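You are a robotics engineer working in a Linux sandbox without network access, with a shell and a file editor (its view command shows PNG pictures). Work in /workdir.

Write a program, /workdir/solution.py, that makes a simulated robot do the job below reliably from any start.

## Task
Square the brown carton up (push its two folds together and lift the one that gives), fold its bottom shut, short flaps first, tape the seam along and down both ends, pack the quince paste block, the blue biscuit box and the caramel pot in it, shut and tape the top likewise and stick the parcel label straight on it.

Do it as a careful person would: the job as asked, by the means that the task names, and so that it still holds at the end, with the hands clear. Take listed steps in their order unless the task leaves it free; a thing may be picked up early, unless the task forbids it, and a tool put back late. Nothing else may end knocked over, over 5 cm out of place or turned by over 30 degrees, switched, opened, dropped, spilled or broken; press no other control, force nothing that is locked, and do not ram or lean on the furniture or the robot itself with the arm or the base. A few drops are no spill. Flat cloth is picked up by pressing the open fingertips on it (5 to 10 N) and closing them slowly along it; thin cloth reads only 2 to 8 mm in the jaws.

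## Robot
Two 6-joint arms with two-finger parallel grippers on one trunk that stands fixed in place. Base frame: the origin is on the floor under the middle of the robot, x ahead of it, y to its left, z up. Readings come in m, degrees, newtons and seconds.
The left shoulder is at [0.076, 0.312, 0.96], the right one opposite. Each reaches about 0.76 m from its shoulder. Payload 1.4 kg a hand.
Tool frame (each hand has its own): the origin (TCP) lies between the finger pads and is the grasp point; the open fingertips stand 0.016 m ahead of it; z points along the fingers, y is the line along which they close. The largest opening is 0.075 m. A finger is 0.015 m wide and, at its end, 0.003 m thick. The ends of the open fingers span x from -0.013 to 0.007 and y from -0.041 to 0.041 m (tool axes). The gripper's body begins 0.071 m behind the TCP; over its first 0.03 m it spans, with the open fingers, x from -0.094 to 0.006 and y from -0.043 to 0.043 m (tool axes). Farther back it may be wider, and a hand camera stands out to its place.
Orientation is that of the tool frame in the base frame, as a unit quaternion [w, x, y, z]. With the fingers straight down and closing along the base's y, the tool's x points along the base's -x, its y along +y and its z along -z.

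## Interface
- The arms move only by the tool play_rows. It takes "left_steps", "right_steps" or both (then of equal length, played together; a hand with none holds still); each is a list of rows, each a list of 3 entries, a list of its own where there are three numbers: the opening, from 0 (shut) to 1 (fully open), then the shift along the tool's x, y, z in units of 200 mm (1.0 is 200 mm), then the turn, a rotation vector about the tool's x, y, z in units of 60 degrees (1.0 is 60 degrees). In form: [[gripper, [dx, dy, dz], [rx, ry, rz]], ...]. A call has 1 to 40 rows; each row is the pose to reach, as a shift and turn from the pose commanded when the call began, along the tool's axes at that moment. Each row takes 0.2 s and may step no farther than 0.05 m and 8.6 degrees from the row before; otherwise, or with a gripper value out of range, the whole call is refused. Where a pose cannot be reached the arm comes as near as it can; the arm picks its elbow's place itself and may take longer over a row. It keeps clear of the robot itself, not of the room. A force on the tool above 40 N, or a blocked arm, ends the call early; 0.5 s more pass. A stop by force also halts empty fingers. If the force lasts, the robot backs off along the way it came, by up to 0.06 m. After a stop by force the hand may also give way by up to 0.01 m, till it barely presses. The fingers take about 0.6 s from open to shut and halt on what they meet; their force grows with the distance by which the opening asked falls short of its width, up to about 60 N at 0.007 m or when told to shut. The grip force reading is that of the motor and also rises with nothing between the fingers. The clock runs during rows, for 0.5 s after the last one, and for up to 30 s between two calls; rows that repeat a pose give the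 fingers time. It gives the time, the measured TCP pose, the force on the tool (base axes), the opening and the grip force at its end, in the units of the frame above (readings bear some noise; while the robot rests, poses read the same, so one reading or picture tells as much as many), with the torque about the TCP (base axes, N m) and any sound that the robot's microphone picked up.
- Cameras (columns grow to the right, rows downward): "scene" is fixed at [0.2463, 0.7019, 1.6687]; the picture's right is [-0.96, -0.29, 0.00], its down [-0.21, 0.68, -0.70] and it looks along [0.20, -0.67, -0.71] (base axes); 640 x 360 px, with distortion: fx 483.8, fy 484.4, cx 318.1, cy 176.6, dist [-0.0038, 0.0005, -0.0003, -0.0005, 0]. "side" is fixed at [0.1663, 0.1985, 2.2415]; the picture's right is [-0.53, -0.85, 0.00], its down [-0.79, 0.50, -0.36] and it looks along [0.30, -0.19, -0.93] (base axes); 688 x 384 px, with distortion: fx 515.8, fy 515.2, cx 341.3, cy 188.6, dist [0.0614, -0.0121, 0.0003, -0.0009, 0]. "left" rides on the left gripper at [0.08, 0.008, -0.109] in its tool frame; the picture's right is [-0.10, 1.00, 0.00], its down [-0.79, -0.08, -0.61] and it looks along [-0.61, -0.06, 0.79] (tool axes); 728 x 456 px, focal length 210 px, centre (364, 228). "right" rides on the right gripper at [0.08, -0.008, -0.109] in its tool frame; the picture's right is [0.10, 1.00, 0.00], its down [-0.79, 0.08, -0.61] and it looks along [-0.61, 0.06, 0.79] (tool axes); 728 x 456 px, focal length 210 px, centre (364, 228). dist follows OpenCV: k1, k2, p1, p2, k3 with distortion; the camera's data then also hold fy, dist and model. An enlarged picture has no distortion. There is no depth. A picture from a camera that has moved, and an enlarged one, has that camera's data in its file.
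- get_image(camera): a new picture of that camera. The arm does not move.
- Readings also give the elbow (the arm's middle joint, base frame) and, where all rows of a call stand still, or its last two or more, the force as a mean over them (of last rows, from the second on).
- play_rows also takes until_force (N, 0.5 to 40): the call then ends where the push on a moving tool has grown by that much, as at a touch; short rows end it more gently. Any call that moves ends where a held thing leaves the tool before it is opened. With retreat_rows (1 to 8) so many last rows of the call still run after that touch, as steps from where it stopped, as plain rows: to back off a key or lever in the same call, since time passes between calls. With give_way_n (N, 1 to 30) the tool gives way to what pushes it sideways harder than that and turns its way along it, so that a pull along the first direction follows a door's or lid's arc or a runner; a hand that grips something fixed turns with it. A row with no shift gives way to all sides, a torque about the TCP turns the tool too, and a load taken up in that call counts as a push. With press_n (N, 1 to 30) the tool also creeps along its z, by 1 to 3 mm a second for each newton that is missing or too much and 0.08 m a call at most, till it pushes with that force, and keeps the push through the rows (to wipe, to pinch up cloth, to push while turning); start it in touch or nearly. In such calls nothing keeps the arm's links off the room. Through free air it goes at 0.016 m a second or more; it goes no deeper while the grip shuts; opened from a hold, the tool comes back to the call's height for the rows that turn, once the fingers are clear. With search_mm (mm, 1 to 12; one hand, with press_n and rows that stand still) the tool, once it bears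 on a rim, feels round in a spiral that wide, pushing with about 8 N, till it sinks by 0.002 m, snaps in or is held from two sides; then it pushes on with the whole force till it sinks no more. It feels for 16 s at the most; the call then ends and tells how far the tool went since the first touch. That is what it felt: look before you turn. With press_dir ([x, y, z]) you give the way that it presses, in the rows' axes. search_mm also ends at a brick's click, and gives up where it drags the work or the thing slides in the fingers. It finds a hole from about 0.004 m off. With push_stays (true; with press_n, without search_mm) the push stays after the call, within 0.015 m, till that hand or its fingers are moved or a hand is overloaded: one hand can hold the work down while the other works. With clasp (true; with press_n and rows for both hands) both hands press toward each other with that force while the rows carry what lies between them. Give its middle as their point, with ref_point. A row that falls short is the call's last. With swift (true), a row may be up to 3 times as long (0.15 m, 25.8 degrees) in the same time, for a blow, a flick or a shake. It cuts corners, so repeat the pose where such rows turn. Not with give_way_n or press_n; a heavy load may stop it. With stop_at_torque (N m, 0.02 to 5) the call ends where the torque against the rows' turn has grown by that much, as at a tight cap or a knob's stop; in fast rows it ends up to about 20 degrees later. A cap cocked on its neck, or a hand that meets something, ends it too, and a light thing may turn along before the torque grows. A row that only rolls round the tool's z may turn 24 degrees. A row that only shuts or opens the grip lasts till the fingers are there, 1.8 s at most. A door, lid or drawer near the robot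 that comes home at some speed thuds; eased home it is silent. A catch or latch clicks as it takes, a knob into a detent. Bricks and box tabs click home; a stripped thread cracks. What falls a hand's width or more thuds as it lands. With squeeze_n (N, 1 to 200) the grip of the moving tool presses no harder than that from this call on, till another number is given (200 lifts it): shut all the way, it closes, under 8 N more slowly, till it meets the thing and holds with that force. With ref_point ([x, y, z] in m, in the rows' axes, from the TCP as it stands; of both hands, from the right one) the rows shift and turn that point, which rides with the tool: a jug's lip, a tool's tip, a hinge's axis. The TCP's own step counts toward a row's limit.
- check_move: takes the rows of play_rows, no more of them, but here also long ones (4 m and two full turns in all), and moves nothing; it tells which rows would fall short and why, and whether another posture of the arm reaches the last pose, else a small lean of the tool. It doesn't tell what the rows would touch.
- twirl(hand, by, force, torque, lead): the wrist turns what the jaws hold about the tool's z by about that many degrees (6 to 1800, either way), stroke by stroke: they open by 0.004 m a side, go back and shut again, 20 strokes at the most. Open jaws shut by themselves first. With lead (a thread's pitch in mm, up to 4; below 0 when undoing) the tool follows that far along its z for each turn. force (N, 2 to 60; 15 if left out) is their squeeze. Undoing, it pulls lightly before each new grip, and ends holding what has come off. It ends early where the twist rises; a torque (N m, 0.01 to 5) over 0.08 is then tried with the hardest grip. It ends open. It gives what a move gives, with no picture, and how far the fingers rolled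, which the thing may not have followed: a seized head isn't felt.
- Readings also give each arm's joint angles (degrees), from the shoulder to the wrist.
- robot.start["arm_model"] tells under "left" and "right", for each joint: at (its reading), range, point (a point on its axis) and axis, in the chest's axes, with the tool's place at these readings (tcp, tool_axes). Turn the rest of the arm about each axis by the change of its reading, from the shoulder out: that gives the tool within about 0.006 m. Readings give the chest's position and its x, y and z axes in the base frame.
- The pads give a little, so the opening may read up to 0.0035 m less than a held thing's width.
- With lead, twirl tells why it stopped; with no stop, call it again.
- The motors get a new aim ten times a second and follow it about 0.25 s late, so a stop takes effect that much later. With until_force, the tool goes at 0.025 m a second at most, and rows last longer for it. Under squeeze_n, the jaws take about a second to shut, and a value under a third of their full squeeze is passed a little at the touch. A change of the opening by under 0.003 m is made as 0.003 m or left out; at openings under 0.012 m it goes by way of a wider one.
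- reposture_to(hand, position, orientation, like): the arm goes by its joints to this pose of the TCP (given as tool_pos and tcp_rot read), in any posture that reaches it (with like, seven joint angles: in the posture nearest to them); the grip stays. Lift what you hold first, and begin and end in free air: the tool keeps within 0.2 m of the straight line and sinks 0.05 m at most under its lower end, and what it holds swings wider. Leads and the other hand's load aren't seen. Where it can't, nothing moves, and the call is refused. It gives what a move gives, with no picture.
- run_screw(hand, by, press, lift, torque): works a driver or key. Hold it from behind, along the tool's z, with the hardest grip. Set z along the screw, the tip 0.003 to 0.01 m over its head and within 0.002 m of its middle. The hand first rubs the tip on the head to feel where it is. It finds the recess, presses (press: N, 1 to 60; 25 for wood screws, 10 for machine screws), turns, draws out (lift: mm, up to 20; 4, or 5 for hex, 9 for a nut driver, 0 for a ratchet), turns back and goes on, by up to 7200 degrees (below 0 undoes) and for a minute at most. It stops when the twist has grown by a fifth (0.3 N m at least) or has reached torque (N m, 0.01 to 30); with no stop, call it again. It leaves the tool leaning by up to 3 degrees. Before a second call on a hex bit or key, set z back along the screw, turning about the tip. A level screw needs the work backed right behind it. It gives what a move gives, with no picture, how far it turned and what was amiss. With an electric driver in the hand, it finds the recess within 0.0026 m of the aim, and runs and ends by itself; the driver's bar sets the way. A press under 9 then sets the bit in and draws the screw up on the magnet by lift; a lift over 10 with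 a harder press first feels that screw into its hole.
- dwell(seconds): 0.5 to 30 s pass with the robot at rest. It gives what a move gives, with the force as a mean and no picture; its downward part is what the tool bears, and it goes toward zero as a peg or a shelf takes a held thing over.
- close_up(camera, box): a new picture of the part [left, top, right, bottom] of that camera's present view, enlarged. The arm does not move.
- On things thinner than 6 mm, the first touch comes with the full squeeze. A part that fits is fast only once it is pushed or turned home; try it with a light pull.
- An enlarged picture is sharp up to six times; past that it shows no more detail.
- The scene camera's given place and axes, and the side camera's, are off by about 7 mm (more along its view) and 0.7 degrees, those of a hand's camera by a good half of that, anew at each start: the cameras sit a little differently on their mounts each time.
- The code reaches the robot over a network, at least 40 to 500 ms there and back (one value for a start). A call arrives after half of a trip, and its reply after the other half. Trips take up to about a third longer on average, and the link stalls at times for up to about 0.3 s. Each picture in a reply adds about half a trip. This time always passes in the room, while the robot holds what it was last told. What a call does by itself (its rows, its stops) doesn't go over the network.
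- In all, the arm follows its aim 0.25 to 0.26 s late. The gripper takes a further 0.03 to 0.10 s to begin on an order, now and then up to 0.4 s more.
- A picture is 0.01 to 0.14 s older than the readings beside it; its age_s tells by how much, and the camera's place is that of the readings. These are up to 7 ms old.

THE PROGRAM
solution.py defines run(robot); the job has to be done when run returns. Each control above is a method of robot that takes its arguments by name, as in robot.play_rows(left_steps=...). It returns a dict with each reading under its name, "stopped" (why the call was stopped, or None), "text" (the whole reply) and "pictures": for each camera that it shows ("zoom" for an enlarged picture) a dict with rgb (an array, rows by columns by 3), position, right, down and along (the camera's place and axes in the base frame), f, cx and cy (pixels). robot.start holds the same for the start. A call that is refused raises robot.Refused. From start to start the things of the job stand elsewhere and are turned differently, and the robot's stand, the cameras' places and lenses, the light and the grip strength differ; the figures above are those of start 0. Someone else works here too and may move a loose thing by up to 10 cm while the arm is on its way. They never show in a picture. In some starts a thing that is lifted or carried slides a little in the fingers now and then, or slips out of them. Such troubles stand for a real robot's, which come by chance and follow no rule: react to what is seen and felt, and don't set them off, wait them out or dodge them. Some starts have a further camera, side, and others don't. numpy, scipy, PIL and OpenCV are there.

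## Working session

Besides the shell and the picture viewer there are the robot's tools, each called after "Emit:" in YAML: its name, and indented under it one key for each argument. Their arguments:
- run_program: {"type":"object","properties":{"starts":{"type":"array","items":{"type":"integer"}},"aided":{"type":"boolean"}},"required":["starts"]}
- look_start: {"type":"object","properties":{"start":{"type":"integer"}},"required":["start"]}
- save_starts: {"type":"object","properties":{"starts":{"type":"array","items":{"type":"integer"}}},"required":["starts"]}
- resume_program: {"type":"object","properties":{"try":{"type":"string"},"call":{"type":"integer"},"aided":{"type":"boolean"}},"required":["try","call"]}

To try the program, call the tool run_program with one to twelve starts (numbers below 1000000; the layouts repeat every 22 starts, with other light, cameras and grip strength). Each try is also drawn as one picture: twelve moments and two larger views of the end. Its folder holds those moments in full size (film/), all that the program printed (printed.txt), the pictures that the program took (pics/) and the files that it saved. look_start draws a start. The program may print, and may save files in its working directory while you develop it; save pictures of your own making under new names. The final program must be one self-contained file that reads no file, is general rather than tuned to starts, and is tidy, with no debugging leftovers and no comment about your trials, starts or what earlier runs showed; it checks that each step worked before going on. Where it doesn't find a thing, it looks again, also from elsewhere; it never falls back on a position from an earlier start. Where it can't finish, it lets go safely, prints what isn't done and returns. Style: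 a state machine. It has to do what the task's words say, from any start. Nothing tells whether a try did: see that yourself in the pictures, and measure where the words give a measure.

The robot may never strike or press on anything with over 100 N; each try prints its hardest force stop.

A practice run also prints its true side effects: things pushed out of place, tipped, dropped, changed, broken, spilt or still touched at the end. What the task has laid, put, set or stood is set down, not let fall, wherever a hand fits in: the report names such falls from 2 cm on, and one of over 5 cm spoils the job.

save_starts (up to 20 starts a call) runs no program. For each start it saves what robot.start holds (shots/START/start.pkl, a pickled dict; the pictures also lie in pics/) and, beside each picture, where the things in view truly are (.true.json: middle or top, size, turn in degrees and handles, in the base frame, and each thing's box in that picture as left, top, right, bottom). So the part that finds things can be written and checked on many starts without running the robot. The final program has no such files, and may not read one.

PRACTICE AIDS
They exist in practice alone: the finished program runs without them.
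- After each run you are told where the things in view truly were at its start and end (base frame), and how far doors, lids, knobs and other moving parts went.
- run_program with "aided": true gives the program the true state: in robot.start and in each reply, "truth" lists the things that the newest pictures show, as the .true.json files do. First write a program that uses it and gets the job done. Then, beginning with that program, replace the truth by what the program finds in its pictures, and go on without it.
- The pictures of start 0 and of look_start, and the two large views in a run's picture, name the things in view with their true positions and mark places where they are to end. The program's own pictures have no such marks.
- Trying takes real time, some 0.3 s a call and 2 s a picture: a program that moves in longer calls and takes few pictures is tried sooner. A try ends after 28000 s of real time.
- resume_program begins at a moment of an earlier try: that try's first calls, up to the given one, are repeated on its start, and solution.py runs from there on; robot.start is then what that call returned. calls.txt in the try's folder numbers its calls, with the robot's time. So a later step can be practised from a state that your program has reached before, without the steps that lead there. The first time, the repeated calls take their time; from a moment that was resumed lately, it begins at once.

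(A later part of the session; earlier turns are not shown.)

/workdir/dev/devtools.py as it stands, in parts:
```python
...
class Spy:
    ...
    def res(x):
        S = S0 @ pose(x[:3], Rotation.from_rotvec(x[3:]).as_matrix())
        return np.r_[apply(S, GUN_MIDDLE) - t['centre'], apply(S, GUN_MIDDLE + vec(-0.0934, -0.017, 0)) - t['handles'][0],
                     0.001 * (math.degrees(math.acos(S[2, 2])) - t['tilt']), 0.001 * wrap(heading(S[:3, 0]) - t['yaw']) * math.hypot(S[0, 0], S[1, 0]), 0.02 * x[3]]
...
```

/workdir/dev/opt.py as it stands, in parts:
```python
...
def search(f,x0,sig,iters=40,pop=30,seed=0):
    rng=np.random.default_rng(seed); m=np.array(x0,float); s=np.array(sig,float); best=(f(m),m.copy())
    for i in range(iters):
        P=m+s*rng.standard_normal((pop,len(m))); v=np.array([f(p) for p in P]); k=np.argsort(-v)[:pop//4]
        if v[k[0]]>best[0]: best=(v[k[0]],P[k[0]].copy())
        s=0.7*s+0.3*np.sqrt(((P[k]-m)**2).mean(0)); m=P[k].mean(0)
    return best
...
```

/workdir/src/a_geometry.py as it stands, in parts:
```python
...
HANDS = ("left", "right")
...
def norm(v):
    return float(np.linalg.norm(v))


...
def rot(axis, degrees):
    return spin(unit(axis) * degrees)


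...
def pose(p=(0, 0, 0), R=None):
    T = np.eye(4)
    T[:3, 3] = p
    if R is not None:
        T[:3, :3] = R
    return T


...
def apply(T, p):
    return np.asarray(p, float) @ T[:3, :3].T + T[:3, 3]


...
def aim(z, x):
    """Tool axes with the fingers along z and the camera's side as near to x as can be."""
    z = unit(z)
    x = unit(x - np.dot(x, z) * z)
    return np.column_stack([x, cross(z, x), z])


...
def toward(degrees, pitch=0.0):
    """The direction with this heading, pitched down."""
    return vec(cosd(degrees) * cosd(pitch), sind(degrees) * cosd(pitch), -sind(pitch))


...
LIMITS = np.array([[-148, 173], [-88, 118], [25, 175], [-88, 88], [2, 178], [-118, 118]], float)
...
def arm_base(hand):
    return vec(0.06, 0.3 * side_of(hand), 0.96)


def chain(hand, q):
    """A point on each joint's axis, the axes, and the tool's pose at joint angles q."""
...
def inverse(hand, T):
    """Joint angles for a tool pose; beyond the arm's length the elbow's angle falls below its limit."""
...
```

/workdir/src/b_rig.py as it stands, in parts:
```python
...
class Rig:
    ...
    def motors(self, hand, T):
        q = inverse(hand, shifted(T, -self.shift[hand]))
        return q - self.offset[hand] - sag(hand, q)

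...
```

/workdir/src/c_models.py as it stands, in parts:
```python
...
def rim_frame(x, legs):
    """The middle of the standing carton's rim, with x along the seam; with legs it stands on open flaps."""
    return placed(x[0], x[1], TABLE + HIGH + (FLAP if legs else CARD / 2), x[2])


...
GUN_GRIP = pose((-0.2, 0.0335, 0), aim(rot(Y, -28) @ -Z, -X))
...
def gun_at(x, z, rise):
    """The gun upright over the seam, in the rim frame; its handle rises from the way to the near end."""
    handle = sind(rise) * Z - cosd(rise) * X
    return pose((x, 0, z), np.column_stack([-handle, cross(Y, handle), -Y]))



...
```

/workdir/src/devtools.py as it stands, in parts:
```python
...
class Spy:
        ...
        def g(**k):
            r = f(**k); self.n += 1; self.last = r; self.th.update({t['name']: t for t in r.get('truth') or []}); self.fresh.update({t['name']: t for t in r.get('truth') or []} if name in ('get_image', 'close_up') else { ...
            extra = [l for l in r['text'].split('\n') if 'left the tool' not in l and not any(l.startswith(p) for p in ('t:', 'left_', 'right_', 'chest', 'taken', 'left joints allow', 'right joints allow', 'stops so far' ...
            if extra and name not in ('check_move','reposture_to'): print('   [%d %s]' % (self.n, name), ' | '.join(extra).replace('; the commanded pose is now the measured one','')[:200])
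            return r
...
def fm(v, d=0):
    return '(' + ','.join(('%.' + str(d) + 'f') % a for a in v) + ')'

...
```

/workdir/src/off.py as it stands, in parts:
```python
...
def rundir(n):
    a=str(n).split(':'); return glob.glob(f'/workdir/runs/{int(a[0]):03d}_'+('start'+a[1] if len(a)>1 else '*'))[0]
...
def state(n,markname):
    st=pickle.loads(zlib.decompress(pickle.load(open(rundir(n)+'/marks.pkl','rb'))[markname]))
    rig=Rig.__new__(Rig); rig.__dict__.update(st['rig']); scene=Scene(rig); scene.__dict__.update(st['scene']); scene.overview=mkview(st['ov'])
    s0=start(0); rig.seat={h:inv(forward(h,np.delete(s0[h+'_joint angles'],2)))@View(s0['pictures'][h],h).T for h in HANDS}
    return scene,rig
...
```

```bash
cd /workdir; cat > /tmp/t.py <<'E'
exec(open('/workdir/src/off.py').read())
def camgap(q):
    P,_,T=chain('right',q); c=apply(T,(0.08,-0.008,-0.109)); u=P[2]-P[1]; s=np.clip((c-P[1])@u/(u@u),0,1); return norm(c-P[1]-s*u)
D=pickle.load(open(rundir('72:13')+'/probe.pkl','rb')); L=[]
for legs,w,y,hd,xs,C,t in D:
    m=re.search(r'\(row (\d+): (.*?); short by ([\d.]+)',t)
    if m and 'body' in m.group(2): L.append(1000*camgap(inverse('right',C[int(m.group(1))-2])))
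print(fm(L))
scene,rig=state('71:13','longT')
rig.offset={h:np.zeros(6) for h in HANDS}; rig.shift={h:np.zeros(3) for h in HANDS}
for legs in (False,True):
  for d in (.40,.42,.44,.46,.48):
    line='%d %.2f '%(legs,d)
    for rel in (-38,-32,-26,-20):
        p=arm_base('right')+d*toward(20); W=rim_frame((p[0],p[1],20+rel),legs)
        F=np.array([rig.motors('right',W@gun_at(*w)@GUN_GRIP) for w in ((.132,-.05,80),(.122,.022,78))])
        N=np.array([rig.motors('right',W@gun_at(*w)@GUN_GRIP) for w in ((-.127,.016,45),(-.12,-.05,44))])
        line+='| e%.0f p%.0f; s%.0f e%.0f r%.0f w%.0f c%.0f '%(F[:,2].min(),F[:,3].max(),N[:,1].min(),N[:,2].max(),N[:,5].max(),N[:,4].min(),1000*min(map(camgap,N)))
    print(line)
E
python3 /tmp/t.py
```

```text
(170,70,64,136,65,99,169,140,62,67,92,71,84)
0 0.40 | e82 p41; s-72 e183 r129 w81 c189 | e71 p53; s-77 e182 r118 w55 c162 | e57 p67; s-66 e178 r97 w31 c136 | e37 p85; s-42 e167 r55 w19 c95 
0 0.42 | e77 p41; s-62 e182 r127 w77 c199 | e64 p54; s-65 e182 r118 w55 c171 | e48 p69; s-59 e178 r101 w35 c145 | e11 p94; s-42 e168 r69 w21 c112 
0 0.44 | e70 p42; s-53 e180 r126 w75 c211 | e56 p55; s-56 e180 r118 w55 c182 | e34 p73; s-52 e176 r104 w37 c155 | e-1 p92; s-39 e167 r78 w23 c126 
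0 0.46 | e63 p43; s-45 e177 r126 w73 c223 | e46 p58; s-47 e177 r118 w55 c194 | e9 p82; s-44 e174 r105 w38 c166 | e-13 p89; s-35 e166 r84 w25 c140 
0 0.48 | e54 p45; s-37 e173 r125 w71 c235 | e31 p64; s-39 e173 r118 w55 c206 | e-3 p80; s-37 e171 r107 w40 c179 | e-26 p87; s-30 e164 r88 w27 c155 
1 0.40 | e65 p57; s-71 e168 r129 w81 c226 | e51 p71; s-73 e166 r118 w55 c204 | e23 p91; s-65 e162 r97 w31 c178 | e-4 p103; s-42 e153 r55 w19 c129 
1 0.42 | e59 p58; s-61 e167 r127 w77 c235 | e41 p73; s-64 e166 r118 w55 c211 | e5 p93; s-58 e163 r101 w35 c186 | e-16 p101; s-42 e154 r69 w21 c148 
1 0.44 | e50 p59; s-54 e166 r126 w75 c245 | e21 p80; s-55 e165 r118 w55 c220 | e-6 p91; s-51 e162 r104 w37 c195 | e-27 p98; s-40 e154 r78 w23 c162 
1 0.46 | e39 p62; s-48 e164 r126 w73 c256 | e4 p81; s-49 e164 r118 w55 c230 | e-17 p88; s-46 e161 r105 w38 c204 | e-40 p96; s-37 e154 r84 w25 c175 
1 0.48 | e13 p73; s-42 e162 r125 w71 c267 | e-7 p79; s-43 e161 r118 w55 c241 | e-29 p86; s-41 e159 r107 w40 c214 | e-52 p93; s-33 e152 r88 w27 c187 
```

```bash
cd /workdir; cat > /tmp/t.py <<'E'
exec(open('/workdir/src/off.py').read())
def gaps(q):
    P,_,T=chain('right',q); c=apply(T,(0.08,-0.008,-0.109)); u=P[2]-P[1]; s=np.clip((c-P[1])@u/(u@u),0,1); return norm(c-P[1]-s*u),norm(P[4]-P[1])
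scene,rig=state('71:13','longT')
rig.offset={h:np.zeros(6) for h in HANDS}; rig.shift={h:np.zeros(3) for h in HANDS}
WAY=((.132,-.05,80),(.122,.022,78),(0,.014,66),(-.09,.014,45),(-.127,.016,45),(-.12,-.05,44),(-.12,-.05,58))
for legs in (False,True):
  for t,back in ((-10,.235),(0,.225),(8,.217),(15,.21),(22,.203),(28,.2)):
    G=pose((-back,0.0335,0),aim(rot(Y,-t)@-Z,-X)); res=[]
    for d in np.arange(.36,.54,.01):
      for rel in range(-60,-12,3):
        p=arm_base('right')+d*toward(20); W=rim_frame((p[0],p[1],20+rel),legs)
        Q=np.array([rig.motors('right',W@gun_at(*w)@G) for w in WAY]); g=np.min([gaps(q) for q in Q],0)
        m=min(np.minimum(Q-LIMITS[:,0],LIMITS[:,1]-Q).min(),(Q[:,2].min()-25)/2,Q[:,4].min()-15,88-6-np.abs(Q[:,3]).max(),(g[0]-.07)*300,(g[1]-.09)*300)
        res.append((m,d,rel,Q,g))
    res.sort(key=lambda r:-r[0]); m,d,rel,Q,g=res[0]
    print(int(legs),t,'m%.1f d%.2f rel%d'%(m,d,rel),'n>5:',sum(r[0]>5 for r in res),'far',fm(Q[0]),'near',fm(Q[5]),fm(1000*g))
E
python3 /tmp/t.py
```

```text
0 -10 m-51.3 d0.50 rel-33 n>5: 0 far (-1,81,44,-80,14,-146) near (16,41,159,-129,23,150) (107,216)
0 0 m-52.0 d0.41 rel-24 n>5: 0 far (-4,51,87,-49,0,170) near (-4,36,182,-128,0,134) (59,129)
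0 8 m-5.8 d0.46 rel-27 n>5: 0 far (-3,60,51,34,9,115) near (5,7,175,-75,19,117) (119,157)
0 15 m0.9 d0.47 rel-27 n>5: 0 far (-3,68,31,55,16,105) near (7,-3,173,-57,26,112) (145,156)
0 22 m0.3 d0.46 rel-27 n>5: 0 far (-3,65,33,62,23,100) near (7,-17,175,-41,33,108) (156,138)
0 28 m0.5 d0.47 rel-30 n>5: 0 far (-3,62,36,59,30,104) near (16,-22,175,-38,50,114) (191,137)
1 -10 m-48.7 d0.40 rel-36 n>5: 0 far (-6,50,92,-104,13,-139) near (20,-7,183,-102,29,146) (110,122)
1 0 m-52.0 d0.41 rel-24 n>5: 0 far (-4,44,84,-38,0,170) near (-4,-27,177,-61,0,134) (106,139)
1 8 m-6.0 d0.45 rel-27 n>5: 0 far (-3,57,41,49,9,112) near (5,-30,168,-31,18,117) (161,160)
1 15 m0.7 d0.41 rel-30 n>5: 0 far (-6,43,61,51,16,104) near (7,-59,171,-1,30,114) (177,118)
1 22 m5.8 d0.40 rel-30 n>5: 2 far (-6,42,60,59,22,99) near (8,-69,168,15,37,111) (187,111)
1 28 m5.6 d0.39 rel-30 n>5: 2 far (-7,39,61,63,28,97) near (12,-76,165,27,46,111) (195,109)
```

```bash
cd /workdir/src; wc -l *.py; cat a_geometry.py b_rig.py
```

```text
  223 a_geometry.py
  220 b_rig.py
  157 c_models.py
  164 d_vision.py
  138 devtools.py
   87 e_survey.py
   96 f_scene.py
  182 g_goods.py
  114 h_square.py
  166 i_flaps.py
  148 j_tape.py
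   72 k_pack.py
   16 mk.py
   69 off.py
   18 x1.py
   22 x2.py
    7 x3.py
   25 x4.py
   56 x5.py
   14 x6.py
 1994 total
import itertools
import math
import re

import cv2
import numpy as np
from scipy.optimize import least_squares
from scipy.spatial.transform import Rotation

# ================================================================ geometry
# Lengths are in metres and angles in degrees; a pose is a 4 x 4 matrix.

X, Y, Z = np.eye(3)
HANDS = ("left", "right")


class Trouble(Exception):
    """A step did not have its effect; the state machine looks again and decides."""


def sind(a):
    return math.sin(math.radians(a))


def cosd(a):
    return math.cos(math.radians(a))


def vec(*a):
    return np.array(a, float)


def norm(v):
    return float(np.linalg.norm(v))


def unit(v):
    return np.asarray(v, float) / norm(v)


def cross(a, b):
    return vec(a[1] * b[2] - a[2] * b[1], a[2] * b[0] - a[0] * b[2], a[0] * b[1] - a[1] * b[0])


def spin(v):
    """The rotation matrix of a rotation vector in degrees."""
    return cv2.Rodrigues(np.radians(np.asarray(v, float)))[0]


def rot(axis, degrees):
    return spin(unit(axis) * degrees)


def rotvec(R):
    return np.degrees(Rotation.from_matrix(R).as_rotvec())


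def angle_between(A, B):
    return math.degrees(math.acos(min(1.0, max(-1.0, (np.sum(A[:3, :3] * B[:3, :3]) - 1) / 2))))


def pose(p=(0, 0, 0), R=None):
    T = np.eye(4)
    T[:3, 3] = p
    if R is not None:
        T[:3, :3] = R
    return T


def placed(x, y, z, yaw):
    return pose((x, y, z), rot(Z, yaw))


def inv(T):
    return pose(-T[:3, :3].T @ T[:3, 3], T[:3, :3].T)


def apply(T, p):
    return np.asarray(p, float) @ T[:3, :3].T + T[:3, 3]


def shifted(T, d):
    return pose(T[:3, 3] + d, T[:3, :3])


def turned(T, axis, degrees, about):
    R = rot(axis, degrees)
    return pose(about + R @ (T[:3, 3] - about), R @ T[:3, :3])


def blend(A, B, s):
    return pose(A[:3, 3] + s * (B[:3, 3] - A[:3, 3]), A[:3, :3] @ spin(s * rotvec(A[:3, :3].T @ B[:3, :3])))


def aim(z, x):
    """Tool axes with the fingers along z and the camera's side as near to x as can be."""
    z = unit(z)
    x = unit(x - np.dot(x, z) * z)
    return np.column_stack([x, cross(z, x), z])


def wrap(a, period=360.0):
    return (a + period / 2) % period - period / 2


def heading(v):
    return math.degrees(math.atan2(v[1], v[0]))


def toward(degrees, pitch=0.0):
    """The direction with this heading, pitched down."""
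    return vec(cosd(degrees) * cosd(pitch), sind(degrees) * cosd(pitch), -sind(pitch))


# ================================================================ arm kinematics

LIMITS = np.array([[-148, 173], [-88, 118], [25, 175], [-88, 88], [2, 178], [-118, 118]], float)
UPPER_ARM, FOREARM, WRIST_LINK = 0.264, vec(0.245, 0, 0.06), 0.074
WRIST_IN_TOOL = vec(-0.044, 0, -0.1663)
TOOL_AT_ZERO = np.column_stack([-Z, Y, X])
TIP = vec(0, 0, 0.016)
MOTOR_GIVE = np.degrees(1 / vec(80, 80, 80, 10, 10, 10))   # degrees for a newton metre, seen in the readings
GEAR_GIVE = vec(0.05, 0.05, 0.05, 0.5, 0.5, 0.5)           # the same behind the readings
HAND_MIDDLE, BORNE = vec(-0.03, 0, -0.1), vec(0, 24, 12, 9, 13, 9)


def side_of(hand):
    return 1 if hand == "left" else -1


def arm_base(hand):
    return vec(0.06, 0.3 * side_of(hand), 0.96)


def chain(hand, q):
    """A point on each joint's axis, the axes, and the tool's pose at joint angles q."""
    s = side_of(hand)
    R = spin((0, 0, -s * q[0]))
    across = R[:, 1]
    shoulder = arm_base(hand) + 0.02 * R[:, 0]
    elbow = shoulder + R @ spin((0, q[1], 0)) @ (UPPER_ARM * Z)
    joint = elbow + R @ spin((0, q[1] + q[2] - 90, 0)) @ FOREARM
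    R = R @ spin((0, q[1] + q[2] + q[3] - 90, 0))
    wrist, swing = joint + WRIST_LINK * R[:, 0], s * R[:, 2]
    R = R @ spin((0, 0, s * (q[4] - 90))) @ spin((-s * q[5], 0, 0)) @ TOOL_AT_ZERO
    points = np.array([arm_base(hand), shoulder, elbow, joint, wrist, wrist])
    axes = np.array([-s * Z, across, across, across, swing, -s * R[:, 2]])
    return points, axes, pose(wrist - R @ WRIST_IN_TOOL, R)


def forward(hand, q):
    return chain(hand, q)[2]


def levers(hand, q, point):
    """How a point of the tool moves for a radian of each joint; one row a joint."""
    points, axes, T = chain(hand, q)
    return np.cross(axes, apply(T, point) - points)


def inverse(hand, T):
    """Joint angles for a tool pose; beyond the arm's length the elbow's angle falls below its limit."""
    s = side_of(hand)
    w = apply(T, WRIST_IN_TOOL) - arm_base(hand)
    yaw = heading(w)
    M = spin((0, 0, -yaw)) @ T[:3, :3] @ TOOL_AT_ZERO.T
    pitch = math.atan2(-M[2, 0], M[0, 0])
    swing = math.asin(max(-1.0, min(1.0, M[1, 0])))
    roll = math.atan2(-M[1, 2], M[1, 1])
    r = math.hypot(w[0], w[1]) - 0.02 - WRIST_LINK * math.cos(pitch)
    h = w[2] + WRIST_LINK * math.sin(pitch)
    fore = norm(FOREARM)
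    stretch = (r * r + h * h - UPPER_ARM ** 2 - fore ** 2) / (2 * UPPER_ARM * fore)
    bend = math.acos(max(-1.0, min(1.0, stretch)))
    q2 = math.atan2(r, h) - math.atan2(fore * math.sin(bend), UPPER_ARM + fore * math.cos(bend))
    q3 = bend + math.atan2(FOREARM[2], FOREARM[0])
    q = np.degrees([0, q2, q3, pitch - q2 - q3 + math.pi / 2, s * swing + math.pi / 2, -s * roll])
    q[0], q[3] = -s * yaw, wrap(q[3])
    q[2] -= 100 * max(0.0, stretch - 1)
    return q


def sag(hand, q):
    """How far the arm's weight turns the joints beyond their readings."""
    return -GEAR_GIVE * BORNE * levers(hand, q, HAND_MIDDLE)[:, 2]


def at_point(p, R, point=TIP):
    """The tool pose with these axes that has its given point at p."""
    return pose(np.asarray(p, float) - R @ point, R)


# ================================================================ pictures


class View:
    """A picture with its camera's place; maps between pixels and the base frame."""

    def __init__(self, picture, camera):
        self.camera, self.joints, self.colours = camera, None, None
        self.rgb = np.ascontiguousarray(picture["rgb"])
        axes = np.column_stack([picture["right"], picture["down"], picture["along"]])
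        self.T = self.seat = pose(picture["position"], Rotation.from_matrix(axes).as_matrix())
        self.f = vec(picture["f"], picture.get("fy", picture["f"]))
        self.c = vec(picture["cx"], picture["cy"]) - 0.5
        if picture.get("dist") is not None:
            K = np.array([[self.f[0], 0, self.c[0]], [0, self.f[1], self.c[1]], [0, 0, 1]])
            self.rgb = cv2.undistort(self.rgb, K, np.asarray(picture["dist"], float))

    def project(self, p):
        q = (np.asarray(p, float) - self.T[:3, 3]) @ self.T[:3, :3]
        return q[..., :2] / np.maximum(q[..., 2:], 1e-3) * self.f + self.c

    def bearing(self, uv):
        """Unit rays in the camera's own axes."""
        n = (np.asarray(uv, float) - self.c) / self.f
        n = np.concatenate([n, np.ones(n.shape[:-1] + (1,))], -1)
        return n / np.linalg.norm(n, axis=-1, keepdims=True)

    def on_level(self, uv, z):
        d = self.bearing(uv) @ self.T[:3, :3].T
        return self.T[:3, 3] + d * ((z - self.T[2, 3]) / d[..., 2:])


# ================================================================ moving the arms


class Rig:
    """Both arms, moved by the poses that the hands truly have in the base frame."""

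    def __init__(self, robot):
        self.robot, self.now, self.heard = robot, {}, []
        self.note(robot.start)
        self.cameras = list(robot.start["pictures"])
        self.offset = {h: np.zeros(6) for h in HANDS}           # true joint angles less their readings
        self.shift = {h: np.zeros(3) for h in HANDS}            # true places of the arms' feet less the given ones
        self.mount = {c: np.eye(4) for c in self.cameras}       # corrections of the cameras' places
        self.sent = {h: self.read_pose(h) for h in HANDS}       # the commanded pose, as the robot has it
        self.cmd = dict(self.sent)                              # the same, as a true pose
        self.width = {h: min(0.075, self.opening(h)) for h in HANDS}
        self.load = {h: None for h in HANDS}
        self.astray = set(HANDS)
        self.table_tone = {}

    # ---- readings

    def note(self, reply):
        self.now.update({k: v for k, v in reply.items() if k != "pictures"})
        self.heard += re.findall(r"rip|snap|thud", " ".join(re.findall(r"heard.*", reply["text"])))
        return reply

    def joints(self, hand):
        return np.delete(self.now[hand + "_joint angles"], 2)

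    def opening(self, hand):
        return self.now[hand + "_opening"]

    def read_pose(self, hand):
        return pose(self.now[hand + "_tool_pos"], forward(hand, self.joints(hand))[:3, :3])

    def true_pose(self, hand, q):
        return shifted(forward(hand, q + self.offset[hand] + sag(hand, q)), self.shift[hand])

    def tool(self, hand):
        """Where the hand truly is."""
        q = self.joints(hand)
        strain = np.clip(inverse(hand, self.sent[hand]) - q, -30, 30)
        return self.true_pose(hand, q - strain * GEAR_GIVE / MOTOR_GIVE)

    # ---- from true poses to commands

    def motors(self, hand, T):
        q = inverse(hand, shifted(T, -self.shift[hand]))
        return q - self.offset[hand] - sag(hand, q)

    def room(self, hand, T):
        """Degrees left to the nearest joint limit."""
        q = self.motors(hand, T)
        return float(np.minimum(q - LIMITS[:, 0], LIMITS[:, 1] - q).min())

    def eased(self, hand, T, point=TIP, margin=3.0):
        """The reachable pose that has the point where T has it and is turned least from T."""
        if self.room(hand, T) >= margin:
            return T
        low, high, goal = LIMITS[:, 0] + margin, LIMITS[:, 1] - margin, apply(T, point) - self.shift[hand]
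        start = np.clip(self.motors(hand, T), low + 0.1, high - 0.1)
        error = self.offset[hand] + sag(hand, start)

        def misfit(q):
            S = forward(hand, q + error)
            return np.r_[3000 * (apply(S, point) - goal), 40 * (S - T)[:3, :3].ravel()]
        return self.true_pose(hand, least_squares(misfit, start, bounds=(low, high), xtol=1e-4, ftol=1e-5).x)

    def order(self, hand, T, force=None, point=TIP, margin=3.0):
        """The command that makes the soft arm rest at T, bearing its load, while its point pushes with this force."""
        T = self.eased(hand, T, point, margin)
        loads = [l for l in (self.load[hand], None if force is None else (force, point)) if l is not None]
        if not loads:
            return T
        q = self.motors(hand, T)
        q = q + (MOTOR_GIVE + GEAR_GIVE) * sum(levers(hand, q + self.offset[hand], p) @ f for f, p in loads)
        return self.true_pose(hand, np.clip(q, LIMITS[:, 0] + 1, LIMITS[:, 1] - 1))

    def command(self, hand, T):
        return forward(hand, self.motors(hand, self.eased(hand, T, margin=0.5)))

    # ---- moves

    def play(self, paths, widths=None, carrying=False, **options):
        """Plays a list of poses for each hand, one a row; a stop, a shortfall or the loss of what is carried is trouble."""
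        count = max(len(p) for p in paths.values())
        plan = []
        for i in range(count):
            row = {}
            for h, path in paths.items():
                T = path[min(i, len(path) - 1)]
                w = (widths or {}).get(h, self.width[h])
                row[h] = (T, self.command(h, T), w if np.isscalar(w) else w[min(i, len(w) - 1)])
            plan.append(row)
        while plan:
            plan = self.within_steps(plan)
            part = plan[:40]
            rows = {h + "_steps": [self.row(h, *row[h][1:]) for row in part] for h in paths}
            reply = self.note(self.robot.play_rows(**rows, **options))
            stop = reply["stopped"]
            short = [h for h in paths if any(k.startswith(h + " hand out of reach") for k in reply)]
            last = re.search(r"(?:stopped in|arm can:) row (\d+)", reply["text"])
            done = min(int(last.group(1)), len(part)) if last else len(part)
            for h in paths:
                self.cmd[h], self.sent[h], self.width[h] = part[done - 1][h]
                if stop or h in short:
                    self.sent[h] = self.read_pose(h)
                    self.cmd[h] = self.true_pose(h, self.joints(h))
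                    self.astray.add(h)
            if short:
                raise Trouble(f"the {short[0]} hand can't get there")
            if stop and (carrying or "left the tool" not in reply["text"]):
                raise Trouble(stop)
            plan = plan[done - 1 if stop and last else done:]

    def within_steps(self, plan):
        """Adds rows where a step would be too long."""
        at, out = {h: (self.cmd[h], self.sent[h]) for h in plan[0]}, []
        for row in plan:
            n = self.steps({h: at[h][1] for h in row}, {h: row[h][1] for h in row}, 0.049, 8.4)
            out += [{h: (blend(at[h][0], T, k / n), blend(at[h][1], S, k / n), w) for h, (T, S, w) in row.items()} for k in range(1, n)]
            out.append(row)
            at = row
        return out

    def row(self, hand, S, width):
        D = inv(self.sent[hand]) @ S
        return [float(np.clip(width / 0.075, 0, 1)), (D[:3, 3] / 0.2).tolist(), (rotvec(D[:3, :3]) / 60).tolist()]

    @staticmethod
    def steps(at, to, step, turn):
        return max(1, math.ceil(max(max(norm(to[h][:3, 3] - at[h][:3, 3]) / step, angle_between(at[h], to[h]) / turn) for h in to)))

    def go(self, *stages, step=0.03, turn=7.0, widths=None, **options):
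        """Moves in straight lines through stages, each {hand: pose}, with "width": {hand: w} to work the jaws along."""
        hands = [h for h in HANDS if any(h in stage for stage in stages)]
        at, width = {h: self.cmd[h] for h in hands}, {h: (widths or {}).get(h, self.width[h]) for h in hands}
        paths, jaws = {h: [] for h in hands}, {h: [] for h in hands}
        for stage in stages:
            to = {h: stage.get(h, at[h]) for h in hands}
            n = self.steps(at, to, step, turn)
            for h in hands:
                w = stage.get("width", {}).get(h, width[h])
                paths[h] += [blend(at[h], to[h], k / n) for k in range(1, n + 1)]
                jaws[h] += list(np.linspace(width[h], w, n + 1)[1:])
                width[h] = w
            at = to
        self.play(paths, jaws, **options)

    def move(self, hand, *poses, width=None, **options):
        self.go(*({hand: T} for T in poses), widths=None if width is None else {hand: width}, **options)

    def swing(self, hand, targets, step=0.04, turn=7.5):
        """Rows that go by the joints from the commanded pose through the targets."""
        path, a = [], self.motors(hand, self.cmd[hand])
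        for B in targets:
            b, share = self.motors(hand, self.eased(hand, B, margin=0.5)), np.linspace(0, 1, 21)
            fine = [self.true_pose(hand, a + (b - a) * s) for s in share]
            cost = np.cumsum([0] + [max(norm(P[:3, 3] - Q[:3, 3]) / step, angle_between(P, Q) / turn) for P, Q in zip(fine, fine[1:])])
            marks = np.linspace(0, cost[-1], max(1, math.ceil(cost[-1])) + 1)[1:]
            path += [self.true_pose(hand, a + (b - a) * s) for s in np.interp(marks, cost, share)]
            a = b
        return path

    def travel(self, widths=None, carrying=False, **ways):
        """Moves the named hands through free air, by their joints, to a pose or through a list of them."""
        for h in self.astray & set(ways):
            self.sync(h)
        self.play({h: self.swing(h, w if isinstance(w, list) else [w]) for h, w in ways.items()}, widths, carrying)

    def sync(self, hand):
        """An absolute move to where the hand is meant to be, after which the commanded pose is known again."""
        q = np.clip(self.motors(hand, self.cmd[hand]), LIMITS[:, 0] + 2, LIMITS[:, 1] - 2)
        S = forward(hand, q)
        x, y, z, w = Rotation.from_matrix(S[:3, :3]).as_quat()
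        try:
            self.note(self.robot.reposture_to(hand=hand, position=S[:3, 3].tolist(), orientation=[w, x, y, z], like=np.insert(q, 2, 0).tolist()))
        except self.robot.Refused:
            return
        self.sent[hand], self.cmd[hand] = S, self.true_pose(hand, q)
        self.astray.discard(hand)

    def settle(self, point=TIP, within=0.002, **goals):
        """Adds to the command what the joints' friction has left undone."""
        for _ in range(3):
            off = {h: apply(T, point) - apply(self.tool(h), point) for h, T in goals.items()}
            stage = {h: shifted(self.cmd[h], d) for h, d in off.items() if within < norm(d) < 0.025}
            if not stage:
                break
            self.go(stage)

    def jaws(self, squeeze=None, rows=2, **widths):
        self.play({h: [self.cmd[h]] * rows for h in widths}, widths, **({"squeeze_n": squeeze} if squeeze else {}))

    def wait(self, seconds):
        self.note(self.robot.dwell(seconds=seconds))

    # ---- pictures

    def view(self, reply, camera, name):
        view = View(reply["pictures"][name], camera)
        if camera in HANDS:
            view.joints = self.joints(camera)
            view.seat = inv(forward(camera, view.joints)) @ view.T
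        view.T = (self.tool(camera) if camera in HANDS else np.eye(4)) @ self.mount[camera] @ view.seat
        view.colours, self.table_tone[camera] = colours_of(view, self.table_tone.get(camera) if name == "zoom" else None)
        return view

    def look(self, camera):
        return self.view(self.note(self.robot.get_image(camera=camera)), camera, camera)

    def zoom(self, whole, point, radius):
        """An enlarged picture of the part of a view that shows a ball."""
        height, width = whole.colours.shape
        half = min(0.5, radius / norm(point - whole.T[:3, 3]) * whole.f[1] / height) * vec(width, height)
        middle = np.clip(whole.project(point), half, vec(width, height) - half)
        reply = self.robot.close_up(camera=whole.camera, box=[*(middle - half).tolist(), *(middle + half).tolist()])
        return self.view(self.note(reply), whole.camera, "zoom")
```

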